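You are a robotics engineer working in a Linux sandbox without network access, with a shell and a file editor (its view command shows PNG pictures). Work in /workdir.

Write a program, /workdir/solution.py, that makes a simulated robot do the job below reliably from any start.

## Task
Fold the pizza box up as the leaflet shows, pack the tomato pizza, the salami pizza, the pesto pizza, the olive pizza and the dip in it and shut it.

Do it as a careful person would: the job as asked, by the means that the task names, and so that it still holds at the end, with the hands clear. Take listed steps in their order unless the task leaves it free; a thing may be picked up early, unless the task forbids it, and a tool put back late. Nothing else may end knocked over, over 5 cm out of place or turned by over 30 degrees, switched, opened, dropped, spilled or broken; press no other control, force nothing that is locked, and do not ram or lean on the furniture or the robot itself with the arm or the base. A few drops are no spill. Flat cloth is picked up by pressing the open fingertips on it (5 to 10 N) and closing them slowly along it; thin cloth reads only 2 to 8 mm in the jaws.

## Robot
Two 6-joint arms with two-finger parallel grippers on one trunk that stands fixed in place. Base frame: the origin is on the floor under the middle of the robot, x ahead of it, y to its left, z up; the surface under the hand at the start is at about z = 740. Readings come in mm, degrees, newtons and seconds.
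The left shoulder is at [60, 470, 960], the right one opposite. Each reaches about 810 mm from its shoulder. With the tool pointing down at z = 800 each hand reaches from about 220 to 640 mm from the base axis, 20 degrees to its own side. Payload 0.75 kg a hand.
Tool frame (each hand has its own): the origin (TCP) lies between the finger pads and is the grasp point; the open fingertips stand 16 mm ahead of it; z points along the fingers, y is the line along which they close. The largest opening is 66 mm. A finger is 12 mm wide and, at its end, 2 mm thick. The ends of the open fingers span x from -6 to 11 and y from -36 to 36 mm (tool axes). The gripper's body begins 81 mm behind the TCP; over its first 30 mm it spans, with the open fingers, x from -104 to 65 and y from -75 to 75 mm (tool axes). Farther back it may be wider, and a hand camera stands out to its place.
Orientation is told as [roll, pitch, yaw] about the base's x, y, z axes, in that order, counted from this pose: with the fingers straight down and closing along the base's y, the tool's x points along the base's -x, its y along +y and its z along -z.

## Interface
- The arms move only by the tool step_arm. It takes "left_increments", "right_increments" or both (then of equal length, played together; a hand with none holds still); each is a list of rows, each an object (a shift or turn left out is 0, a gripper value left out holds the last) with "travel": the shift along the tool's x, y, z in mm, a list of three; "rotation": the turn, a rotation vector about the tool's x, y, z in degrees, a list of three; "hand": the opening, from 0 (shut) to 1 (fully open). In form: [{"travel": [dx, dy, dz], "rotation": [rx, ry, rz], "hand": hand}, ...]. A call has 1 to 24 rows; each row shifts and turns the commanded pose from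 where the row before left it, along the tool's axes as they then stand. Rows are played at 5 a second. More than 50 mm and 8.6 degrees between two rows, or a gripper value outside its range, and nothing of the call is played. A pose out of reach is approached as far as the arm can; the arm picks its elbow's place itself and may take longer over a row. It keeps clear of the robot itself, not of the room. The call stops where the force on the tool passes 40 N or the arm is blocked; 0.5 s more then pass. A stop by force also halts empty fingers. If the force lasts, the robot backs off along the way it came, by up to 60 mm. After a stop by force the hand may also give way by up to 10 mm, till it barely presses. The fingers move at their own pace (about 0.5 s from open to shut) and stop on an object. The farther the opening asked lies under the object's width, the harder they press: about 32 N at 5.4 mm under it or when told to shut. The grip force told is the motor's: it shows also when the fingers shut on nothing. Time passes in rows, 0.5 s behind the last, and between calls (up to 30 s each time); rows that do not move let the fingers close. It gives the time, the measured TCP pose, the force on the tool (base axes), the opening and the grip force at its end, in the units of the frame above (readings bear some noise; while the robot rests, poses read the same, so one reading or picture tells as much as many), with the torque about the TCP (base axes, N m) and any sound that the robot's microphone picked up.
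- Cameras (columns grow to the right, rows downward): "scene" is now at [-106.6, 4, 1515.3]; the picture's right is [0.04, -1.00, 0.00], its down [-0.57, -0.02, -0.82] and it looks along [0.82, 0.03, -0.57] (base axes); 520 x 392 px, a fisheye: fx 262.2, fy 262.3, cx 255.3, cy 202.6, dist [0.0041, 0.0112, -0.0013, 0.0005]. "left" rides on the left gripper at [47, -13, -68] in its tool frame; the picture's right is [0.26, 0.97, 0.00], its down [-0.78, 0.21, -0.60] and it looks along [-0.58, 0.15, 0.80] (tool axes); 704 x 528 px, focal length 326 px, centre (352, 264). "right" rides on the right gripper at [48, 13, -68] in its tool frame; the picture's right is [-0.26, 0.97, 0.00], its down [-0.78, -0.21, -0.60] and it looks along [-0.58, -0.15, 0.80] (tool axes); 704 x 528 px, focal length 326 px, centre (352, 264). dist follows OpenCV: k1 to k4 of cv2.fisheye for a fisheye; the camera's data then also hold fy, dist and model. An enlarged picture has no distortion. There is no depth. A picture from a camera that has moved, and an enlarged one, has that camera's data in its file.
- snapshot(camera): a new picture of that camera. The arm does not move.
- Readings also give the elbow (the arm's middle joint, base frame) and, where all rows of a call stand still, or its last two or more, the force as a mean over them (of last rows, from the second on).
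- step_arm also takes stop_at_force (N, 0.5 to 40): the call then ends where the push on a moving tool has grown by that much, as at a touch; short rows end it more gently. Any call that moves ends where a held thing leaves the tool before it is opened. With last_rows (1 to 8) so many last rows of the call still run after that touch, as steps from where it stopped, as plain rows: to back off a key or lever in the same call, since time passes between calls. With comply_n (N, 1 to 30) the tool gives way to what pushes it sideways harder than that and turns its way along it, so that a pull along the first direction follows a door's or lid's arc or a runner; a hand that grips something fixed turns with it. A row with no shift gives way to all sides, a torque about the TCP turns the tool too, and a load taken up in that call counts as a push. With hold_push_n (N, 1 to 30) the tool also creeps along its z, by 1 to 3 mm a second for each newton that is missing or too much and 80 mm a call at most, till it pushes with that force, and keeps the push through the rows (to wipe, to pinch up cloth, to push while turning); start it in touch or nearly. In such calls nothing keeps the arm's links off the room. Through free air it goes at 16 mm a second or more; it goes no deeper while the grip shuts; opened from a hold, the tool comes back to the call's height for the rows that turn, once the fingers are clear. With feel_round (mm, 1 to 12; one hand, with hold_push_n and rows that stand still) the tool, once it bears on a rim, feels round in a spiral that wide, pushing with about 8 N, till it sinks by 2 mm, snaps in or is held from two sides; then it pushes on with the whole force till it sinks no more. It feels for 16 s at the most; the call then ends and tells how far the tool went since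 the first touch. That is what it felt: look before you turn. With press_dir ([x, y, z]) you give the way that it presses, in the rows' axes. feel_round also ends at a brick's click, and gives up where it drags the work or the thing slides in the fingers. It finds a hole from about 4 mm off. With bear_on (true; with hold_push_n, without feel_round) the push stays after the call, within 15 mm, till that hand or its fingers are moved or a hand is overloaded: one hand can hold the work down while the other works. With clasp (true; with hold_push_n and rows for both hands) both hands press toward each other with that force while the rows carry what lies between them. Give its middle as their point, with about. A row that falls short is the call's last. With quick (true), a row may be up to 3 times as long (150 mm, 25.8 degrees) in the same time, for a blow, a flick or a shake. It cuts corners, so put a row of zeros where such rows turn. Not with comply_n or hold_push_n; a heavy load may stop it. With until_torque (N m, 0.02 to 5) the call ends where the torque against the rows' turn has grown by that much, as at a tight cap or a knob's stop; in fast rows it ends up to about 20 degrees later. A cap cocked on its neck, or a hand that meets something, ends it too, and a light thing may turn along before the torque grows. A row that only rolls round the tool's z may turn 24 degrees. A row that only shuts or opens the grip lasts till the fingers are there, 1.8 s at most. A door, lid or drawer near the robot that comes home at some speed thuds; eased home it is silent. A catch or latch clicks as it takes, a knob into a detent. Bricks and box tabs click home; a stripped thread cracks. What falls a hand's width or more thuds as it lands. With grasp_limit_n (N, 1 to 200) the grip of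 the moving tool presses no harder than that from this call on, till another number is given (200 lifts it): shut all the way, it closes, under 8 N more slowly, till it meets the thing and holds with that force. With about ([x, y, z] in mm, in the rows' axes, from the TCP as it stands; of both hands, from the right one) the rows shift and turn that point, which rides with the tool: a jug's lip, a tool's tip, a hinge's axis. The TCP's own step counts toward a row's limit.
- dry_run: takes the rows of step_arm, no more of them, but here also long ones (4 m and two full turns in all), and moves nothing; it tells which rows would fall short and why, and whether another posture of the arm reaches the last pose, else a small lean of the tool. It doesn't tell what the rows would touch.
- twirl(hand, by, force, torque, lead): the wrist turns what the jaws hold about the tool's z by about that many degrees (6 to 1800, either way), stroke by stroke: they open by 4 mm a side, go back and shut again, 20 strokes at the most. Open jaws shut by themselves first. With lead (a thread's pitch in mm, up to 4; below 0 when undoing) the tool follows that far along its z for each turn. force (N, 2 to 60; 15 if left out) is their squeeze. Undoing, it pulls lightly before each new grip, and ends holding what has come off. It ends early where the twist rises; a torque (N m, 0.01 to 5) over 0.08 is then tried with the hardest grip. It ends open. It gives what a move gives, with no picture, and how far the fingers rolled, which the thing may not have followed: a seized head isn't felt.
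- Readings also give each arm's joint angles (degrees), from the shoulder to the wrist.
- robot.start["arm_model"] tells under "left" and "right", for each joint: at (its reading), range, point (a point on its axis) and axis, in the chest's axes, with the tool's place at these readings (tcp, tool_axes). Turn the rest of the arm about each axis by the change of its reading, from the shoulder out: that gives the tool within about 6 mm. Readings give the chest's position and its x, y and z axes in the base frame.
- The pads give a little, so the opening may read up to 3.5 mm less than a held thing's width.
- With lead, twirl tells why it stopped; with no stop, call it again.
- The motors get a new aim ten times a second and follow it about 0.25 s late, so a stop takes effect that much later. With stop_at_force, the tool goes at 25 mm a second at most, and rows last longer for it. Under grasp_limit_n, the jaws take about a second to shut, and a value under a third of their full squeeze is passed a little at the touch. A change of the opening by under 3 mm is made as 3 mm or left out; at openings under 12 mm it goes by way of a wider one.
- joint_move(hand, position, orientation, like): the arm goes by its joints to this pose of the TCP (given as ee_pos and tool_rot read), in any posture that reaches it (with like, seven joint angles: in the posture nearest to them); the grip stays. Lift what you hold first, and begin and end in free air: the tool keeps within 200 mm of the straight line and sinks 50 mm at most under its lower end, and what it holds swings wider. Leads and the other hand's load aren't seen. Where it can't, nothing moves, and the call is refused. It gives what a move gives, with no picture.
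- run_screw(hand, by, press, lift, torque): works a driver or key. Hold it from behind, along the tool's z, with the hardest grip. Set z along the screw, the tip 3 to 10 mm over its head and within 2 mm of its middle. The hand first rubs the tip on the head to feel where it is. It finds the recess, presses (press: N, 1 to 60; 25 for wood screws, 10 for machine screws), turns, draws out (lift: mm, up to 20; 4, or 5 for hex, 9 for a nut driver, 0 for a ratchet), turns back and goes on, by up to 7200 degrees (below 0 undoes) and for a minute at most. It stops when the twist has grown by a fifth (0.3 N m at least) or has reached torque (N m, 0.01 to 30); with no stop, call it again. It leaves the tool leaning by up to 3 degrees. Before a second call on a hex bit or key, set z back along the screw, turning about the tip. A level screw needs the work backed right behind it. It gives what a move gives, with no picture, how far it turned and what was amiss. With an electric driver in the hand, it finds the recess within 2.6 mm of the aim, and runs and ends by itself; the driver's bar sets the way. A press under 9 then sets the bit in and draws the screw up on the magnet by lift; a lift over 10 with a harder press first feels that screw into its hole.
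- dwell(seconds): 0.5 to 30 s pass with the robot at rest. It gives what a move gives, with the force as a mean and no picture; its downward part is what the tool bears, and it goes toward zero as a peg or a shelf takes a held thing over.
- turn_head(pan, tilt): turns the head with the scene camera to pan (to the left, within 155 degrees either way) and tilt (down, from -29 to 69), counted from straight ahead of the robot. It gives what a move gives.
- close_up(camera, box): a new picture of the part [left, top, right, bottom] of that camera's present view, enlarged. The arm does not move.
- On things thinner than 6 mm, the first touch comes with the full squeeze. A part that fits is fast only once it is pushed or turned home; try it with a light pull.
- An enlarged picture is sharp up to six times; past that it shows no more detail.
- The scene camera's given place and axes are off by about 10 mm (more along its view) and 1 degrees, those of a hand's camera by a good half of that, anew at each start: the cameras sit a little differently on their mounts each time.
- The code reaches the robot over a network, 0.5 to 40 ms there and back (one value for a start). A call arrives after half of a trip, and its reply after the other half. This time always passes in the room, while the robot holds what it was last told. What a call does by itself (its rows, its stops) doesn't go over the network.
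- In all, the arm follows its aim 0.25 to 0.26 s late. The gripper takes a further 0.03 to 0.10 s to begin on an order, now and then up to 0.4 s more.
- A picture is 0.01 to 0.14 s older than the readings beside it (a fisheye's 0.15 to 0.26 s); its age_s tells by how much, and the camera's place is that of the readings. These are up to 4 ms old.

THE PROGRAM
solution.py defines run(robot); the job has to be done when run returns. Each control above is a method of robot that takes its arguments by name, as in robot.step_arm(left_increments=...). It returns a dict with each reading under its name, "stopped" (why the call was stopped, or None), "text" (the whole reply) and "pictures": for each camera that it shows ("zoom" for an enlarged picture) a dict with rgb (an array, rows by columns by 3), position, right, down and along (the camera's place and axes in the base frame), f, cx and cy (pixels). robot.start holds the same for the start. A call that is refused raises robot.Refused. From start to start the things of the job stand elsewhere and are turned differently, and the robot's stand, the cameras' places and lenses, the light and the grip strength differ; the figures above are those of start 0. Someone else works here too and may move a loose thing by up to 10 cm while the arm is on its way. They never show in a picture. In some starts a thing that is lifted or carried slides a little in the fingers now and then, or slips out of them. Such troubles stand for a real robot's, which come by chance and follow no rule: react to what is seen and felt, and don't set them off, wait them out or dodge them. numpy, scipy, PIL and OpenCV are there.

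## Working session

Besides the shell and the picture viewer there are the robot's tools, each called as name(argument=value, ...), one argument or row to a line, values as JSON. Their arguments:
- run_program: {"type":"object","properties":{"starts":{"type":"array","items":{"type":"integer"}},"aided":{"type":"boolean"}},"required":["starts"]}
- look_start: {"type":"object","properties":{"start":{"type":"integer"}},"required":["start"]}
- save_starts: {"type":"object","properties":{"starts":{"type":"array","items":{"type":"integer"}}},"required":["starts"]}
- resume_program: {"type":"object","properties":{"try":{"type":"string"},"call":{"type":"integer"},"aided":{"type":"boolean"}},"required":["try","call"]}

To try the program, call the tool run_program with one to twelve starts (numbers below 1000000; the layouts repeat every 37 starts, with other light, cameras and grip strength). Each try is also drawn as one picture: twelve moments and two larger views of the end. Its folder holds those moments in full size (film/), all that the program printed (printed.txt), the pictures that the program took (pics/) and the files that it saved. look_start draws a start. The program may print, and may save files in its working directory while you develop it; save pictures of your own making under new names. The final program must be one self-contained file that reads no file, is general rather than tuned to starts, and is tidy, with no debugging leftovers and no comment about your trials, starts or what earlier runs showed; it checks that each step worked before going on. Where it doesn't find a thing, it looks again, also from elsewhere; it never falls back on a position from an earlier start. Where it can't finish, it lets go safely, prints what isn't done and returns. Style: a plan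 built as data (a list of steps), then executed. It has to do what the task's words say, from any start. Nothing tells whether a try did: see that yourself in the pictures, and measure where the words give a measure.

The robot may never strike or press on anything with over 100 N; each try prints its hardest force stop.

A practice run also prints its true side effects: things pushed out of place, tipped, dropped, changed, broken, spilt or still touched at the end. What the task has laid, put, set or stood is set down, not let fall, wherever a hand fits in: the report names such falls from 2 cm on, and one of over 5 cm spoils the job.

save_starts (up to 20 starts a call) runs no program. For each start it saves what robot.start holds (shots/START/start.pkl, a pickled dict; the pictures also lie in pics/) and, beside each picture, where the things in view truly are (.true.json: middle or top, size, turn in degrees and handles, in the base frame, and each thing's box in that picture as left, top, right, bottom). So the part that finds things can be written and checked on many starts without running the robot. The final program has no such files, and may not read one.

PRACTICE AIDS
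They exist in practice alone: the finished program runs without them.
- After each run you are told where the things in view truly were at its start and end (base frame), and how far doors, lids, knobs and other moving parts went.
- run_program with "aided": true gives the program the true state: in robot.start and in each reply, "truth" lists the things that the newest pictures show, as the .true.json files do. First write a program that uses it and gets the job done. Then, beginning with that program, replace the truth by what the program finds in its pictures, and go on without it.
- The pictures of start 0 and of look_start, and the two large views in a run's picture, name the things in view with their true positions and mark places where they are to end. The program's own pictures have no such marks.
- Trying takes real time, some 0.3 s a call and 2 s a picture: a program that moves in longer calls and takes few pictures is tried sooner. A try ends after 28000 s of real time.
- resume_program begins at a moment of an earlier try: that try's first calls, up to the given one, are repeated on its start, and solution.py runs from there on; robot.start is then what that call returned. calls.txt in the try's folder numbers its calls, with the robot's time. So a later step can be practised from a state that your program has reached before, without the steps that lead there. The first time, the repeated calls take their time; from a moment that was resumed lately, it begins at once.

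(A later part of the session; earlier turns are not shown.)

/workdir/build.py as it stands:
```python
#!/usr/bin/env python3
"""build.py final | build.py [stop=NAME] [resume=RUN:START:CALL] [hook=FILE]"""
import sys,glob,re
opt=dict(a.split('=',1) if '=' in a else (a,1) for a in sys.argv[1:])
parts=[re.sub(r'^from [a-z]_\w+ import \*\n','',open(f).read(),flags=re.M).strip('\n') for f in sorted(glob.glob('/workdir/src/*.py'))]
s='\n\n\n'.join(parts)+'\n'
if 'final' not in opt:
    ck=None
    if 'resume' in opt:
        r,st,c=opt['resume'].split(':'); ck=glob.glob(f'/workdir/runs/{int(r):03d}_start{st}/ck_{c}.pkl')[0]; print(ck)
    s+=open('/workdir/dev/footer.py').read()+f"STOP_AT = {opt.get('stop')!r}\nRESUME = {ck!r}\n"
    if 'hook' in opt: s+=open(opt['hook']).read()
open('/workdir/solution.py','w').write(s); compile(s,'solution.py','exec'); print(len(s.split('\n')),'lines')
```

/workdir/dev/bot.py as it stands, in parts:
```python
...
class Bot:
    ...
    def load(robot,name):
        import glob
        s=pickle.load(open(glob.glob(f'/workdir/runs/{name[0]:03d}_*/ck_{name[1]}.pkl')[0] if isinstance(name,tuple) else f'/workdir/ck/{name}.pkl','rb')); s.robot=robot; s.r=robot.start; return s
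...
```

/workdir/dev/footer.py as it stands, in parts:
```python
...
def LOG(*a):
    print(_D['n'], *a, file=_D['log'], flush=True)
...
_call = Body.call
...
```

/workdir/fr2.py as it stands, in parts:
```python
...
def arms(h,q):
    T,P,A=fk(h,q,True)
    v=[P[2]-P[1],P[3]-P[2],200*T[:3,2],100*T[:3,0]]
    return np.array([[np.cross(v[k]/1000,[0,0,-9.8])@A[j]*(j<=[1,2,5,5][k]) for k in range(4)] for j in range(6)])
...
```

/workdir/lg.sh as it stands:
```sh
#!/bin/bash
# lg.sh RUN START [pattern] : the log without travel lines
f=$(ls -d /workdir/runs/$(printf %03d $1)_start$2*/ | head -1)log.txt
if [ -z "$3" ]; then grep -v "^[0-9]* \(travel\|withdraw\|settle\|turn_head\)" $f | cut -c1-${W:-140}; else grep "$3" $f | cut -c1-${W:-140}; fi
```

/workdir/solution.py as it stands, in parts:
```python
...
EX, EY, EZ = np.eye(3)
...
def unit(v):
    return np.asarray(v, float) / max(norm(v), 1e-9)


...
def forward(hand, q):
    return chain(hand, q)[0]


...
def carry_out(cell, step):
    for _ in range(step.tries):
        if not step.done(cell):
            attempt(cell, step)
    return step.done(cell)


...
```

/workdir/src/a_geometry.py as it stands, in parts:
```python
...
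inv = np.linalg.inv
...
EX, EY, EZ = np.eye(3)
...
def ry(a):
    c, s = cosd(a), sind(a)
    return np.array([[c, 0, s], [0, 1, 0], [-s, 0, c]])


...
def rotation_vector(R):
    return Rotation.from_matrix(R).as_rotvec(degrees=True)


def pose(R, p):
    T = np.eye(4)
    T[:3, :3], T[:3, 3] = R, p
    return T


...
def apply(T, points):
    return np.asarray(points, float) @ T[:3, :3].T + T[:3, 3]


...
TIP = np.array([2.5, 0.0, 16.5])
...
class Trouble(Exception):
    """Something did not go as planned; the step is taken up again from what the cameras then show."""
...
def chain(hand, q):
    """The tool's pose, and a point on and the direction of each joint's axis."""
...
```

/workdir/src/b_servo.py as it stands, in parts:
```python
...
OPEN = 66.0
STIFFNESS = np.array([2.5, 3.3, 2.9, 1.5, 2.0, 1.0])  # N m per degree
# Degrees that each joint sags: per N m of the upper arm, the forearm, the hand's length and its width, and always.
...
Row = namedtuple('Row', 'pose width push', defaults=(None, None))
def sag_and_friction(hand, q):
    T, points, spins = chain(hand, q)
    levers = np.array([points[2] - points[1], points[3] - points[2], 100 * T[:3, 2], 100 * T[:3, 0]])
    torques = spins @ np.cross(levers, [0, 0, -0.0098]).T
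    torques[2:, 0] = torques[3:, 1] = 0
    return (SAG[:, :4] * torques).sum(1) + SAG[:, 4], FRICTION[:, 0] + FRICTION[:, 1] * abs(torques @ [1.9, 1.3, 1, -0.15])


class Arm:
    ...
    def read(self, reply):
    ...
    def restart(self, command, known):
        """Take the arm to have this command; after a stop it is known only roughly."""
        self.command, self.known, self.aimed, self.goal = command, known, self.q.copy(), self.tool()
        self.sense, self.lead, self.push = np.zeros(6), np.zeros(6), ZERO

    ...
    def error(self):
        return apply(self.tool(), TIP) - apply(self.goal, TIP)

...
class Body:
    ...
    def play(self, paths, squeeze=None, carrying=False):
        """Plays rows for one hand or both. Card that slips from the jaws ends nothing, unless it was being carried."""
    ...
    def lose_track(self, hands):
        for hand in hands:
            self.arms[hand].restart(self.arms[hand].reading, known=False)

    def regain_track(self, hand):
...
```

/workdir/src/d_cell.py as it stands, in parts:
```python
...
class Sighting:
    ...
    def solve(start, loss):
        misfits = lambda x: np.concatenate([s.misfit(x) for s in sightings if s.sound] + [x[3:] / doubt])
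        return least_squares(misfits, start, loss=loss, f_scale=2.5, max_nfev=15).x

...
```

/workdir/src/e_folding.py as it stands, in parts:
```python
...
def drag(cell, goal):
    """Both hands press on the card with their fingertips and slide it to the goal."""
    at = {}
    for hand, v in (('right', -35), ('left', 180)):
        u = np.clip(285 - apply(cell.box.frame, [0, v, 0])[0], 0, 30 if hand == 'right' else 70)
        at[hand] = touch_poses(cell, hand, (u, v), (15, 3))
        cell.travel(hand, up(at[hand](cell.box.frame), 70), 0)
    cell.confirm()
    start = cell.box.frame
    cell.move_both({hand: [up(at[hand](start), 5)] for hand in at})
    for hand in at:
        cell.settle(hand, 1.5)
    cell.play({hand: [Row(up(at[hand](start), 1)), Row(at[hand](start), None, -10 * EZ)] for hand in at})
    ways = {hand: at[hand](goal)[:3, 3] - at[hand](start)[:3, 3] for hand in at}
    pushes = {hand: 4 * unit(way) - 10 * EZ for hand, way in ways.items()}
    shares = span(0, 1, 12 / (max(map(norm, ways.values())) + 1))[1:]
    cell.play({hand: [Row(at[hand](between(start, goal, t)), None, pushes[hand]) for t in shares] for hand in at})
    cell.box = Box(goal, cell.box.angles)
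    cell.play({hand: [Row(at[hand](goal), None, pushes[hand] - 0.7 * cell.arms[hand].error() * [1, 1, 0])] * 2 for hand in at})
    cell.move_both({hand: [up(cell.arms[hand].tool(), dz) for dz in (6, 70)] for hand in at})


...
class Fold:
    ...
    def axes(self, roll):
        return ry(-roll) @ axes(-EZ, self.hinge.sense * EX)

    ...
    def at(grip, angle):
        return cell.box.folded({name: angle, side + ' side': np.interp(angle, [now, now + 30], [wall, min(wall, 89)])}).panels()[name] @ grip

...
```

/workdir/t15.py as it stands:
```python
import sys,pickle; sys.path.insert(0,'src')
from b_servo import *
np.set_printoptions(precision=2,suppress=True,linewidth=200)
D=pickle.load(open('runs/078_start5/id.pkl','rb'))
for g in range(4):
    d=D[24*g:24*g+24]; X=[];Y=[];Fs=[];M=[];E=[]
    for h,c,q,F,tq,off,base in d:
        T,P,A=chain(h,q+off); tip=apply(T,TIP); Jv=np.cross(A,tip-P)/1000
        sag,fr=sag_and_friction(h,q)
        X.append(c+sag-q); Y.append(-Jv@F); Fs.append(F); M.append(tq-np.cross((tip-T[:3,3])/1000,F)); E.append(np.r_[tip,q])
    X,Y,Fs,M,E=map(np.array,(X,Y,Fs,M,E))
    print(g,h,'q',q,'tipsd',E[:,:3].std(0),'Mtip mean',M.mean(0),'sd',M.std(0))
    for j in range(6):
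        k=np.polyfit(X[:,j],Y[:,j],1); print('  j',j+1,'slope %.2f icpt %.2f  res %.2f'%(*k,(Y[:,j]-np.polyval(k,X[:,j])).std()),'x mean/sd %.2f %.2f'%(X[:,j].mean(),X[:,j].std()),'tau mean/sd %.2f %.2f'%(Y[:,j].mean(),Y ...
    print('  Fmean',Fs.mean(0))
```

```bash
cd /workdir; cat >> t15.py <<'E'
print('multi')
X=[];Y=[];G=[];C=[];Q=[]
for i,(h,c,q,F,tq,off,base) in enumerate(D):
    T,P,A=chain(h,q+off); J=np.c_[np.cross(A,T[:3,3]-P)/1000,A]
    sag,fr=sag_and_friction(h,q); X.append(c+sag-q); Y.append(-J@np.r_[F,tq]); G.append(np.eye(4)[i//24]); Q.append(sag)
X,Y,G,Q=map(np.array,(X,Y,G,Q))
for j in range(6):
    k=np.linalg.lstsq(np.c_[X,G],Y[:,j],rcond=None)[0]; print(j+1,k,'res %.2f'%(Y[:,j]-np.c_[X,G]@k).std())
    k=np.linalg.lstsq(np.c_[X[:,j],G],Y[:,j],rcond=None)[0]; print('    ',k,'res %.2f'%(Y[:,j]-np.c_[X[:,j],G]@k).std())
print(Q[::24])
for i in range(24): print(X[i,1:3],Y[i,1:3],D[i][3])
E
python3 t15.py | sed -n '/multi/,$p'
```

```text
multi
1 [ 2.33 -0.08  0.11  0.56  0.37 -0.06  0.18  0.9   0.44  0.01] res 0.34
     [ 2.57  0.08  0.03  0.04 -0.02] res 0.37
2 [ 0.15  3.37  2.38 -0.05 -0.19  1.17 -1.26 -1.42 -2.15 -1.74] res 0.84
     [ 4.61 -4.03 -3.16 -3.9  -2.66] res 1.03
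3 [ 0.2   1.13  3.24 -0.41  1.94  0.76 -0.71 -0.47 -1.61 -0.38] res 0.60
     [ 5.93  2.23 -0.11  0.8  -0.06] res 1.01
4 [ 0.36  0.02 -0.23  0.88  0.19  0.03 -0.04 -0.13 -0.05  0.09] res 0.16
     [ 1.07 -0.09 -0.22  0.04 -0.04] res 0.20
5 [ 0.19 -0.46  1.36 -0.22  1.77  0.11  0.15 -0.52  0.48  0.44] res 0.22
     [ 2.37 -0.8  -0.44  0.2   0.45] res 0.38
6 [-0.04 -0.    0.    0.05  0.02  0.11 -0.01  0.01  0.03  0.03] res 0.03
     [ 0.07 -0.01 -0.04 -0.01  0.02] res 0.03
[[ 0.    1.52  0.31 -0.04  0.03  0.03]
 [ 0.    1.35  0.32 -0.14 -0.13  0.1 ]
 [ 0.    1.52  0.29 -0.11  0.08  0.08]
 [ 0.    1.15  0.26 -0.04  0.01  0.03]]
[3.9  0.85] [13.35  9.1 ] [ 5.4  8.  22.3]
[4.01 0.74] [13.45  8.27] [ 0.6  8.5 24.1]
[3.05 0.37] [9.13 4.19] [-2.8  1.4 18.5]
[3.91 0.25] [12.04  4.24] [-4.3 -3.8 26.5]
[2.69 0.07] [7.95 1.39] [-6.5 -5.7 19.9]
[3.87 1.25] [13.05  7.12] [ 2.5  1.6 24.5]
[2.71 0.4 ] [10.03  4.81] [ 1. -1. 20.]
[3.36 0.52] [12.69  6.25] [ 1.  -0.1 25.1]
[2.9  0.25] [9.65 4.01] [-3.4 -0.1 20.2]
[3.05 0.3 ] [9.28 3.31] [-2.  -3.9 20.3]
[4.11 1.03] [14.02  8.04] [-1.   7.  25.8]
[3.97 0.86] [13.7   7.59] [ 2.7  2.4 25.7]
[ 2.21 -0.33] [4.63 1.1 ] [-3.3 -2.6 11. ]
[2.34 0.06] [6.84 3.12] [-2.4  1.1 13.8]
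[4.12 1.31] [15.3   9.19] [ 5.4  4.1 27.6]
[2.7  0.16] [8.29 2.86] [-2.8 -3.1 18.3]
[2.86 0.55] [9.69 4.61] [-3.1  2.6 19.4]
[3.21 0.72] [12.52  6.64] [ 2.9  0.5 24. ]
[2.73 0.06] [8.17 2.56] [-4.1 -3.  18.5]
[4.32 1.42] [17.07 10.27] [ 4.8  5.7 30.7]
[4.08 1.11] [16.55 10.14] [ 5.2  6.2 29.6]
[3.2  0.74] [12.25  6.62] [ 3.3  0.8 23.4]
[4.13 0.74] [14.93  7.23] [-1.3  1.4 29.7]
[ 2.03 -0.01] [5.05 0.27] [-4.7 -6.4 13.5]
```

```bash
cd /workdir; cat > t16.py <<'E'
import sys,pickle; sys.path.insert(0,'src')
from b_servo import *
np.set_printoptions(precision=2,suppress=True,linewidth=200)
D=pickle.load(open('runs/078_start5/id.pkl','rb'))
R=[]
for i,(h,c,q,F,tq,off,base) in enumerate(D):
    T,P,A=chain(h,q+off); Jv=np.cross(A,apply(T,TIP)-P)/1000
    sag,fr=sag_and_friction(h,q); R.append((Jv,c+sag-q,F,i//24))
def res(p,mode):
    K=np.append(np.exp(p[:5]),1); out=[]
    for Jv,x,F,g in R:
        b=np.zeros(6)
        if mode==1: b[1:3]=p[5:7]
        if mode==2: b[1:3]=p[5+2*g:7+2*g]
        out.append(F+np.linalg.solve(Jv.T@(Jv/K[:,None]),Jv.T@(x-b)))
    return np.array(out)
for mode,n in ((0,0),(1,2),(2,8)):
    p0=np.r_[np.log(STIFFNESS[:5]),np.zeros(n)]
    if mode==0: r=res(p0,0); print('now',r.std(0),r.reshape(4,24,3).mean(1).ravel())
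    p=least_squares(lambda p:res(p,mode).ravel(),p0).x; r=res(p,mode)
    print(mode,np.exp(p[:5]),p[5:],'sd',r.std(0),'\n',r.reshape(4,24,3).mean(1).ravel())
E
python3 t16.py
```

```text
now [2.51 4.13 2.52] [ 3.25  3.48  0.72 -0.09 -0.33  0.87  4.14 -6.68 -1.45  3.53 -2.83 -2.08]
0 [2.89 3.41 6.7  1.11 2.43] [] sd [1.33 1.14 2.6 ] 
 [ 0.01 -0.17  0.83 -1.32 -0.52 -0.12  0.34 -0.36 -0.13  0.49 -0.5  -1.5 ]
1 [2.77 4.26 7.14 1.24 2.61] [0.56 0.04] sd [1.18 1.16 2.16] 
 [ 0.07 -0.09  0.14 -0.66 -0.43  0.56  0.34 -0.27 -0.88  0.11 -0.21  0.46]
2 [2.6  4.43 9.83 1.42 1.79] [0.64 0.26 0.33 0.57 0.81 0.17 0.6  0.1 ] sd [1.2  1.07 1.87] 
 [ 0.07 -0.07  0.    0.01 -0.01 -0.    0.33  0.19 -0.   -0.06 -0.08  0.  ]
```

```bash
cd /workdir; python3 - <<'E'
s=open('src/b_servo.py').read()
s=s.replace("[2.5, 3.3, 2.9, 1.5, 2.0, 1.0]","[2.9, 3.4, 6.7, 1.1, 2.4, 1.0]")
s=s.replace("""        for hand in hands:
            self.arms[hand].restart(self.arms[hand].reading, known=False)
""","""        \"\"\"After a stop the arms are held up where they are.\"\"\"
        for hand in hands:
            arm = self.arms[hand]
            arm.restart(forward(hand, arm.q - sag_and_friction(hand, arm.q)[0]), known=False)
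""")
open('src/b_servo.py','w').write(s)
s=open('src/e_folding.py').read()
s=s.replace("""Row(at[hand](start), None, -10 * EZ)] for hand in at})""","""Row(at[hand](start), None, -12 * EZ)] for hand in at})""")
s=s.replace("4 * unit(way) - 10 * EZ","5 * unit(way) - 12 * EZ")
s=s.replace("""    cell.play({hand: [Row(at[hand](goal), None, pushes[hand] - 0.7 * cell.arms[hand].error() * [1, 1, 0])] * 2 for hand in at})
""","")
open('src/e_folding.py','w').write(s)
E
./build.py resume=76:5:173 stop="square the far"; sed -i 's/for _ in range(step.tries):/for _ in range(min(step.tries, 3)):/' solution.py
```

```text
/workdir/runs/076_start5/ck_173.pkl
1727 lines
```

resume_program(
  try="076_start5",
  call=173,
  aided=true,
)

```text
start 5: the program ran to its end; ended at 517 s after 204 calls; force stops 0; side effects: none; picture: runs/079_start5/film.png
truly, at the start (base frame, mm): pizza box middle [291.0, -103.0, 741.0], turned -3.0 degrees; tomato pizza middle [563.0, 164.0, 759.0], turned -88.0 degrees; pizza box inside top [291.0, -102.0, 743.0], turned -3.0 degrees; salami pizza middle [560.0, 66.0, 759.0], turned -93.0 degrees; pesto pizza middle [558.0, -32.0, 759.0], turned -89.0 degrees; olive pizza middle [556.0, -130.0, 759.0], turned -94.0 degrees; dip middle [553.0, -221.0, 763.0], turned -91.0 degrees; pizza box lid middle [304.0, 124.0, 741.0], turned to 0.0 degrees (shut 90.0, open 0.0); pizza box right lid wing middle [405.0, 122.0, 741.0], turned to 0.0 degrees (shut 90.0, open 0.0); pizza box back wall middle [298.0, 13.0, 741.0], turned to -0.0 degrees (shut 90.0, open 0.0); pizza box right back ear middle [409.0, 6.0, 741.0], turned to 0.0 degrees (shut 90.0, open 0.0); pizza box front wall middle [284.0, -220.0, 741.0], turned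 to -0.0 degrees (shut 90.0, open 0.0); pizza box lid flap middle [310.0, 231.0, 741.0], turned to 0.0 degrees (shut 90.0, open 0.0); pizza box right side middle [403.0, -110.0, 741.0], turned to 0.0 degrees (shut 90.0, open 0.0); pizza box wall top middle [283.0, -248.0, 741.0], turned to -0.0 degrees (shut 90.0, open 0.0); pizza box right front ear middle [396.0, -227.0, 741.0], turned to -0.0 degrees (shut 90.0, open 0.0)
truly, at the end (base frame, mm): pizza box middle [360.0, -35.0, 742.0], turned 2.0 degrees; tomato pizza middle [563.0, 164.0, 759.0], turned -88.0 degrees; pizza box inside top [360.0, -33.0, 743.0], turned 2.0 degrees; salami pizza middle [560.0, 66.0, 759.0], turned -93.0 degrees; pesto pizza middle [558.0, -32.0, 759.0], turned -89.0 degrees; olive pizza middle [556.0, -130.0, 759.0], turned -94.0 degrees; dip middle [553.0, -221.0, 763.0], turned -91.0 degrees; pizza box inner wall middle [367.0, -208.0, 742.0], turned to -0.0 degrees (shut 90.0, open 0.0); pizza box wall top middle [366.0, -180.0, 742.0], turned to -0.0 degrees (shut 90.0, open 0.0); battery barrel middle [298.0, -497.0, 783.0], turned -90.0 degrees; pizza box front wall middle [365.0, -152.0, 742.0], turned to 0.2 degrees (shut 90.0, open 0.0); pizza box left front ear middle [253.0, -157.0, 742.0], turned to 0.8 degrees (shut 90.0, open 0.0); microphone handle middle [418.0, -507.0, 792.0], turned -90.0 degrees; pizza box right front ear middle [463.0, -149.0, 764.0], turned to -0.0 degrees (shut 90.0, open 0.0); pizza box lid flap middle [348.0, 300.0, 742.0], turned to 0.2 degrees (shut 90.0, open 0.0); cell holder middle [298.0, -537.0, 753.0], turned -90.0 degrees
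truly, parts that move: pizza box lid turns from 90 (shut) to 0 (open) degrees: 0 at the start, 0 to 0 on the way, 0 at the end; pizza box right lid wing turns from 90 (shut) to 0 (open) degrees: 0 at the start, 0 to 0.3 on the way, 0.3 at the end; pizza box back wall turns from 90 (shut) to 0 (open) degrees: -0 at the start, -0 to 0.1 on the way, -0 at the end; pizza box right back ear turns from 90 (shut) to 0 (open) degrees: 0 at the start, 0 to 0 on the way, 0 at the end; pizza box front wall turns from 90 (shut) to 0 (open) degrees: -0 at the start, -0 to 0.6 on the way, 0.2 at the end; pizza box lid flap turns from 90 (shut) to 0 (open) degrees: 0 at the start, 0 to 0.2 on the way, 0.2 at the end; pizza box right side turns from 90 (shut) to 0 (open) degrees: 0 at the start, 0 to 109.2 on the way, 61.8 at the end; pizza box wall top turns from 90 (shut) to 0 (open) degrees: -0 at the start, -0 to -0 on the way, -0 at the end
raise the near side: right hand out of reach, approached as far as the arm can: row 1 (row 1: the arm would meet the robot's body; short by 4.0 mm and 1.0 degrees)
raise the near side: right hand out of reach, approached as far as the arm can: row 4 (row 4: the arm would meet the robot's body; short by 4.0 mm and 0.0 degrees)
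raise the near side: right hand out of reach, approached as far as the arm can: row 1 (row 1: the arm would meet the robot's body; short by 4.0 mm and 0.0 degrees)
calls 377 first not done: raise the near side
```

```bash
cd /workdir; ./lg.sh 79 5 | sed -n 1,80p
```

```text
173 ==== ATTEMPT raise the near side fs=62 box311,-50,742,-5,0
176 LOOK [310.9 -50.4 740. ] -5.3 d[-0.1 -0.4] -0.3 m190/0 rms0.31
177 drag l:e[ 1.1  3.7 -2.9] F[ 2. -1.  1.] w0.0 g24.5 r:e[-1.3  0.2 -0.5] F[1. 1. 1.] w0.0 g21.7  
181 drag l:e[ 2.1  2.7 -0.2] F[ 1.  0. 17.] w0.0 g24.0 r:e[-1.5  0.  -0.5] F[-2. -3. 16.] w0.0 g22.1 box311,-50,741,-5,0 
182 drag l:e[ 1.5  2.3 -0.4] F[-5. -0. 15.] w0.0 g23.9 r:e[-7.2 -0.6 -0.5] F[-9. -4. 14.] w0.0 g21.9 box354,-36,741,1,0 
183 drag l:e[ 1.4  1.1 -0.7] F[-1.  1. -2.] w0.0 g23.4 r:e[-0.3 -0.5  1.4] F[-0.  0. -1.] w0.0 g22.4 box354,-36,742,1,0 
190 LOOK [354.1 -36.7 740. ] 0.0 d[ 0.1 -0.7] -1.0 m1092/0 rms0.34
193 LOOK [354.2 -36.9 740. ] 0.1 d[ 0.2 -0.9] -0.9 m267/0 rms0.28
194 drag l:e[ 0.6  1.  -1.6] F[ 1. -1.  1.] w0.0 g23.6 r:e[-2.4  1.8  0.4] F[-0.  2.  1.] w0.0 g24.2  
199 drag l:e[ 1.5  2.4 -0.3] F[-1.  0. 14.] w0.0 g23.4 r:e[-0.9 -0.6 -0.5] F[-2. -1. 13.] w0.0 g23.7 box354,-36,741,1,0 
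200 drag l:e[ 2.6  2.4 -0.3] F[-1. -6. 14.] w0.0 g23.6 r:e[-5.6 -0.6 -0.3] F[-10.  -4.  12.] w0.0 g24.6 box358,-35,741,1,0 
201 drag l:e[1.1 2.2 1.2] F[ 1. -0. -2.] w0.0 g23.5 r:e[-0.6 -0.5  1.6] F[ 0.  0. -2.] w0.0 g24.2 box358,-35,742,1,0 
208 LOOK [358.  -35.7 740. ] 0.8 d[ 0.  -0.7] -0.2 m1093/0 rms0.38
211 LOOK [358.1 -35.9 740. ] 0.8 d[ 0.1 -0.9] -0.2 m301/0 rms0.29
212 drag l:e[ 1.9  2.3 -1.2] F[-0. -1.  2.] w0.0 g23.2 r:e[-1.8 -0.4  1.2] F[1. 1. 1.] w0.0 g24.3  
218 drag l:e[ 1.7  2.3 -0. ] F[ 0. -3. 12.] w0.0 g23.0 r:e[-0.9 -0.5 -0.4] F[2. 2. 9.] w0.0 g24.2 box358,-35,741,1,0 
219 drag l:e[ 2.7  2.2 -0. ] F[ 5. -2. 11.] w0.0 g23.1 r:e[-5.9 -0.8 -0.4] F[-9. -3. 12.] w0.0 g23.8 box359,-35,741,2,0 
220 drag l:e[ 0.   2.3 -1. ] F[-1.  1. -1.] w0.0 g22.8 r:e[-1.7 -2.5  3.1] F[ 0. -1. -2.] w0.0 g24.1 box358,-35,742,2,0 
227 LOOK [358.7 -35.5 740. ] 1.1 d[ 0.7 -0.5] -0.9 m1126/0 rms0.35
230 LOOK [358.8 -35.9 740. ] 1.0 d[ 0.8 -0.9] -1.0 m508/0 rms0.31
231 pry r:e[-0.5 -0.5  3. ] F[0. 0. 2.] w66.0 g0.0  
235 pry r:e[-0.5 -2.4  4.2] F[-3. -3.  1.] w59.0 g0.0  
236 bear_down r:e[ 0.1 -2.2 -0. ] F[-1. -2.  0.] w59.0 g0.0  
237 recover r:e[-1.1 -0.5 -6.5] F[ 0. -0. -2.] w66.0 g0.0  
244 LOOK [358.5 -35.8 740. ] 1.1 d[ 0.5 -0.8] -0.9 m1129/0 rms0.34 ns=0.9(0)
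244 ==== RESULT 173 raise the near side ns=1(0)  t80
244 ==== ATTEMPT raise the near side fs=62 box358,-35,742,2,0
247 LOOK [358.5 -35.8 740. ] 1.1 d[ 0.5 -0.8] -0.9 m308/0 rms0.30
248 drag l:e[ 1.   2.  -2.3] F[ 1. -1.  1.] w0.0 g21.8 r:e[0.4 1.1 1.9] F[0. 1. 2.] w0.0 g24.1  
253 drag l:e[ 0.7  1.9 -0.1] F[-0.  1. 18.] w0.0 g22.6 r:e[-0.6 -0.3 -0.5] F[ 1. -0. 13.] w0.0 g23.8 box359,-35,741,2,0 
254 drag l:e[ 1.5  1.9 -0.1] F[ 5. -2. 15.] w0.0 g22.6 r:e[-5.9 -0.2 -0.5] F[-11.  -4.  14.] w0.0 g24.3  
255 drag l:e[-0.6  1.5 -0.5] F[-0. -0. -2.] w0.0 g22.7 r:e[ 0.3 -0.3  0.1] F[-1. -0. -3.] w0.0 g24.4 box359,-35,742,2,0 
262 LOOK [359.  -35.9 740. ] 1.2 d[-0.  -0.9] -0.8 m1120/0 rms0.35
265 LOOK [359.  -36.1 740. ] 1.2 d[ 0.  -1.1] -0.8 m310/0 rms0.29
266 drag l:e[-0.   3.5 -0.5] F[0. 0. 1.] w0.0 g24.5 r:e[-1.3 -0.   1.4] F[0. 0. 1.] w0.0 g23.6  
271 drag l:e[ 0.7  2.8 -0.1] F[-1.  1. 20.] w0.0 g24.8 r:e[-0.1 -0.5 -0.6] F[-1. -1. 16.] w0.0 g23.6 box359,-35,741,2,0 
272 drag l:e[ 1.7  2.4 -0.1] F[ 5. -3. 14.] w0.0 g24.4 r:e[-5.4  0.7 -0.5] F[-10.  -6.  16.] w0.0 g23.9  
273 drag l:e[ 2.9 -0.2 -2. ] F[ 0. -0. -2.] w0.0 g24.0 r:e[-0.6 -1.7 -0.1] F[-0. -1. -1.] w0.0 g24.1 box359,-35,742,2,0 
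280 LOOK [359.6 -35.9 740. ] 1.3 d[ 0.6 -0.9] -0.7 m1131/0 rms0.37
283 LOOK [359.2 -36.1 740. ] 1.3 d[ 0.2 -1.1] -0.7 m317/0 rms0.30
284 drag l:e[ 0.7  3.5 -0.7] F[ 1. -1.  1.] w0.0 g23.9 r:e[1.2 1.4 0.1] F[1. 1. 1.] w0.0 g23.9  
290 drag l:e[ 1.6  2.3 -0. ] F[-0.  0. 19.] w0.0 g24.4 r:e[ 0.3  0.9 -0.4] F[ 1. -1. 12.] w0.0 g24.5 box359,-35,741,2,0 
291 drag l:e[ 2.5  2.1 -0. ] F[ 7. -3. 12.] w0.0 g24.5 r:e[-5.4  0.5 -0.2] F[-10.  -4.  13.] w0.0 g24.0 box360,-35,741,2,0 
292 drag l:e[ 1.4  0.7 -0.9] F[-0. -0. -2.] w0.0 g23.8 r:e[ 0.9 -1.2  0.8] F[-1. -1. -2.] w0.0 g24.3 box360,-35,742,2,0 
299 LOOK [359.7 -36.1 740. ] 1.3 d[-0.3 -1.1] -0.7 m1038/0 rms0.40
302 LOOK [359.9 -36.2 740. ] 1.4 d[-0.1 -1.2] -0.6 m547/0 rms0.33
303 pry r:e[ 0.2 -0.3  2.8] F[1. 0. 1.] w66.0 g0.0  
304 recover r:e[-1.9 -5.5 -8.4] F[-1. -1. -2.] w66.0 g0.2  
311 LOOK [359.9 -35.8 740. ] 1.3 d[-0.1 -0.8] -0.7 m983/0 rms0.41 ns=0.0(0)
311 ==== RESULT 244 raise the near side ns=0(0)  t154
311 ==== ATTEMPT raise the near side fs=62 box360,-35,742,2,0
314 LOOK [359.7 -36.1 740. ] 1.4 d[-0.3 -1.1] -0.6 m315/0 rms0.28
315 drag l:e[ 0.1  2.2 -2.3] F[0. 0. 1.] w0.0 g22.3 r:e[-1.2 -0.2 -0.7] F[1. 0. 1.] w0.0 g24.5  
317 drag l:e[ 0.1  2.5 -0.2] F[-2.  2. 19.] w0.0 g22.7 r:e[-1.6 -0.5 -0.3] F[-2. -3. 17.] w0.0 g24.6 box360,-35,741,2,0 
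318 drag l:e[ 1.2  2.3 -0.2] F[ 6. -3. 12.] w0.0 g22.3 r:e[-5.4  0.9 -0.6] F[-10.  -4.  14.] w0.0 g23.8  
319 drag l:e[1.7 1.8 1.1] F[-1.  0. -2.] w0.0 g22.4 r:e[ 0.1  1.7 -0.8] F[-0. -1. -2.] w0.0 g24.0 box360,-35,742,2,0 
326 LOOK [360.  -35.7 740. ] 1.5 d[ 0.  -0.7] -0.5 m1125/0 rms0.37
329 LOOK [360.1 -36.  740. ] 1.5 d[ 0.1 -1. ] -0.5 m320/0 rms0.27
330 drag l:e[ 2.2  1.3 -0.3] F[ 0. -1.  1.] w0.0 g23.1 r:e[-1.2  1.1 -0. ] F[1. 1. 1.] w0.0 g24.2  
335 drag l:e[ 0.3  1.8 -0.3] F[-2. -0. 16.] w0.0 g23.3 r:e[ 0.4  0.  -0.5] F[-0. -0. 16.] w0.0 g23.7 box360,-35,741,2,0 
336 drag l:e[ 1.4  1.7 -0.3] F[ 5. -2. 16.] w0.0 g22.9 r:e[-6.   0.4 -0.2] F[-10.  -4.  14.] w0.0 g24.0  
337 drag l:e[ 0.3  3.5 -2. ] F[-0. -0. -2.] w0.0 g22.8 r:e[ 1.2 -1.2  3. ] F[-1. -2. -3.] w0.0 g24.7 box360,-35,742,2,0 
344 LOOK [360.3 -35.7 740. ] 1.5 d[ 0.3 -0.7] -0.5 m1141/0 rms0.35
347 LOOK [360.1 -35.9 740. ] 1.5 d[ 0.1 -0.9] -0.5 m314/0 rms0.28
348 drag l:e[ 2.1  1.  -0.9] F[ 0. -1.  1.] w0.0 g24.2 r:e[-0.8  0.6 -0.4] F[1. 1. 2.] w0.0 g22.3  
352 drag l:e[ 0.3  2.1 -0.2] F[ 0.  0. 16.] w0.0 g24.2 r:e[-1.2  0.4 -0.6] F[ 0.  0. 19.] w0.0 g22.3 box360,-35,741,2,0 
353 drag l:e[ 1.3  2.  -0.2] F[ 6. -2. 12.] w0.0 g23.6 r:e[-5.7  0.4 -0.4] F[-10.  -3.  14.] w0.0 g22.0  
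354 drag l:e[-0.   2.1 -1.8] F[ 0. -0. -2.] w0.0 g23.7 r:e[ 1.5 -0.4 -0.1] F[-1. -0. -3.] w0.0 g22.3 box360,-35,742,2,0 
361 LOOK [360.6 -35.7 740. ] 1.6 d[ 0.6 -0.7] -0.4 m1113/0 rms0.36
364 LOOK [360.6 -35.9 740. ] 1.6 d[ 0.6 -0.9] -0.4 m550/0 rms0.28
365 pry r:e[-1.1  0.   2.2] F[ 0. -0.  2.] w65.5 g0.0  
369 pry r:e[-1.3  1.4  8.1] F[-0.  0.  1.] w65.5 g0.0  
370 recover r:e[ 0.4 -4.3 -8.4] F[ 0. -1. -2.] w65.5 g0.1  
377 LOOK [360.5 -35.8 740. ] 1.6 d[ 0.5 -0.8] -0.4 m1121/0 rms0.35 ns=0.0(0)
377 ==== RESULT 311 raise the near side ns=0(0)  t227
377 END fs=62 box360,-35,742,2,0
```

```bash
cd /workdir; cat > hook_id.py <<'E'
def HOOK(cell):
    h='right'; a=cell.arms[h]
    def ok(T):
        A=a.command; rows=[]
        for B in (pose(T[:3,:3],[340,T[1,3],900]),pose(T[:3,:3],[340,T[1,3],T[2,3]]),T):
            s=inv(A)@B; A=B; rows.append({'travel':s[:3,3].tolist(),'rotation':rotation_vector(s[:3,:3]).tolist()})
        t=_call(cell,'dry_run',right_increments=rows)['text']
        return 'body' not in t and 'short' not in t,t
    for name,R in (('s+1',axes(-EZ,-EX)),('s-1',axes(-EZ,EX)),('roll15',ry(15)@axes(-EZ,-EX))):
      for y in (-60,-110,-160,-210,-260):
        out=[]
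        for z in (700,730,757,775):
            lo,hi=170,300
            for _ in range(6):
                m=(lo+hi)/2; good,t=ok(pose(R,[m,y,z]))
                if good: hi=m
                else: lo=m; why=t
            out.append(round(hi))
        LOG(name,y,out)
        if name!='s+1' and y<-150: break
    LOG(why[-400:])
    raise Trouble('done')
E
./build.py resume=76:5:173 hook=hook_id.py; ./lg.sh 74 2 "ATTEMPT" | cut -c1-120
```

```text
/workdir/runs/076_start5/ck_173.pkl
1749 lines
0 ==== ATTEMPT find the blank and learn the robot's errors box271,4,741,1,0
68 ==== ATTEMPT raise the far side box271,4,741,1,0
103 ==== ATTEMPT raise the far side box306,-37,742,0,0
122 ==== ATTEMPT raise the far side box291,-38,742,-2,0
141 ==== ATTEMPT raise the far side box277,-37,742,-3,0
163 ==== ATTEMPT raise the far side fs=19 box265,-33,742,-5,0
185 ==== ATTEMPT raise the far side fs=37 box257,-31,742,-6,0
206 ==== ATTEMPT raise the far side fs=46 box251,-32,742,-6,0
227 ==== ATTEMPT raise the near side fs=57 box242,-30,742,-6,0
281 ==== ATTEMPT raise the near side fs=56 ns=22 box378,-34,742,3,0
304 ==== ATTEMPT raise the near side fs=56 ns=41 box382,-33,742,3,0
340 ==== ATTEMPT raise the near side fs=55 ns=48 box375,-35,742,2,0
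359 ==== ATTEMPT square the far side fs=55 ns=72 box376,-33,742,2,0
399 ==== ATTEMPT square the near side fs=93 ffe=-37 fbe=-37 ns=72 nw=1 box340,-37,742,2,0
```

resume_program(
  try="076_start5",
  call=173,
  aided=false,
)

```text
start 5: the program ran to its end; ended at 253 s after 264 calls; force stops 0; side effects: none; picture: runs/080_start5/film.png
truly, at the start (base frame, mm): pizza box middle [291.0, -103.0, 741.0], turned -3.0 degrees; tomato pizza middle [563.0, 164.0, 759.0], turned -88.0 degrees; pizza box inside top [291.0, -102.0, 743.0], turned -3.0 degrees; salami pizza middle [560.0, 66.0, 759.0], turned -93.0 degrees; pesto pizza middle [558.0, -32.0, 759.0], turned -89.0 degrees; olive pizza middle [556.0, -130.0, 759.0], turned -94.0 degrees; dip middle [553.0, -221.0, 763.0], turned -91.0 degrees; pizza box lid middle [304.0, 124.0, 741.0], turned to 0.0 degrees (shut 90.0, open 0.0); pizza box right lid wing middle [405.0, 122.0, 741.0], turned to 0.0 degrees (shut 90.0, open 0.0); pizza box back wall middle [298.0, 13.0, 741.0], turned to -0.0 degrees (shut 90.0, open 0.0); pizza box right back ear middle [409.0, 6.0, 741.0], turned to 0.0 degrees (shut 90.0, open 0.0); pizza box front wall middle [284.0, -220.0, 741.0], turned to -0.0 degrees (shut 90.0, open 0.0); pizza box lid flap middle [310.0, 231.0, 741.0], turned to 0.0 degrees (shut 90.0, open 0.0); pizza box right side middle [403.0, -110.0, 741.0], turned to 0.0 degrees (shut 90.0, open 0.0); pizza box wall top middle [283.0, -248.0, 741.0], turned to -0.0 degrees (shut 90.0, open 0.0); pizza box right front ear middle [396.0, -227.0, 741.0], turned to -0.0 degrees (shut 90.0, open 0.0)
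truly, at the end (base frame, mm): pizza box middle [311.0, -50.0, 742.0], turned -5.0 degrees; tomato pizza middle [563.0, 164.0, 759.0], turned -88.0 degrees; pizza box inside top [311.0, -48.0, 743.0], turned -5.0 degrees; salami pizza middle [560.0, 66.0, 759.0], turned -93.0 degrees; pesto pizza middle [558.0, -32.0, 759.0], turned -89.0 degrees; olive pizza middle [556.0, -130.0, 759.0], turned -94.0 degrees; dip middle [553.0, -221.0, 763.0], turned -91.0 degrees; pizza box inner wall middle [296.0, -222.0, 742.0], turned to -0.0 degrees (shut 90.0, open 0.0); pizza box wall top middle [299.0, -195.0, 742.0], turned to -0.0 degrees (shut 90.0, open 0.0); pizza box right front ear middle [399.0, -175.0, 764.0], turned to -0.0 degrees (shut 90.0, open 0.0); pizza box front wall middle [301.0, -166.0, 742.0], turned to 0.6 degrees (shut 90.0, open 0.0); battery barrel middle [298.0, -497.0, 783.0], turned -90.0 degrees; microphone handle middle [418.0, -507.0, 792.0], turned -90.0 degrees; pizza box lid flap middle [339.0, 284.0, 742.0], turned to 0.2 degrees (shut 90.0, open 0.0); pizza box left front ear middle [190.0, -158.0, 742.0], turned to 0.8 degrees (shut 90.0, open 0.0); cell holder middle [298.0, -537.0, 753.0], turned -90.0 degrees
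truly, parts that move: pizza box lid turns from 90 (shut) to 0 (open) degrees: 0 at the start, 0 to 0 on the way, 0 at the end; pizza box right lid wing turns from 90 (shut) to 0 (open) degrees: 0 at the start, 0 to 0 on the way, 0 at the end; pizza box back wall turns from 90 (shut) to 0 (open) degrees: -0 at the start, -0 to -0 on the way, -0 at the end; pizza box right back ear turns from 90 (shut) to 0 (open) degrees: 0 at the start, 0 to 0 on the way, 0 at the end; pizza box front wall turns from 90 (shut) to 0 (open) degrees: -0 at the start, -0 to 0.6 on the way, 0.6 at the end; pizza box lid flap turns from 90 (shut) to 0 (open) degrees: 0 at the start, 0 to 0.2 on the way, 0.2 at the end; pizza box right side turns from 90 (shut) to 0 (open) degrees: 0 at the start, 0 to 0 on the way, 0 at the end; pizza box wall top turns from 90 (shut) to 0 (open) degrees: -0 at the start, -0 to -0 on the way, -0 at the end
raise the near side: done
calls 173 first not done: raise the near side
```

```bash
cd /workdir; cat $(ls -d runs/* | tail -1)/log.txt | cut -c1-400
```

```text
173 s+1 -60 [249, 249, 251, 235]
173 s+1 -110 [251, 251, 253, 237]
173 s+1 -160 [253, 253, 251, 237]
173 s+1 -210 [251, 251, 249, 237]
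173 s+1 -260 [251, 251, 249, 237]
173 s-1 -60 [300, 300, 300, 300]
173 s-1 -110 [300, 300, 300, 300]
173 s-1 -160 [300, 300, 300, 300]
173 roll15 -60 [229, 231, 221, 221]
173 roll15 -110 [231, 229, 223, 223]
173 roll15 -160 [229, 231, 225, 225]
173 right hand would fall short: row 3 (row 3: the arm would meet the robot's body; short by 4.0 mm and 0.0 degrees; no clear posture reaches the last pose from here; it does with the tool turned by [-10.0, 11.0, 3.0] degrees about the base axes)
173 END fs=62 box311,-50,742,-5,0
```

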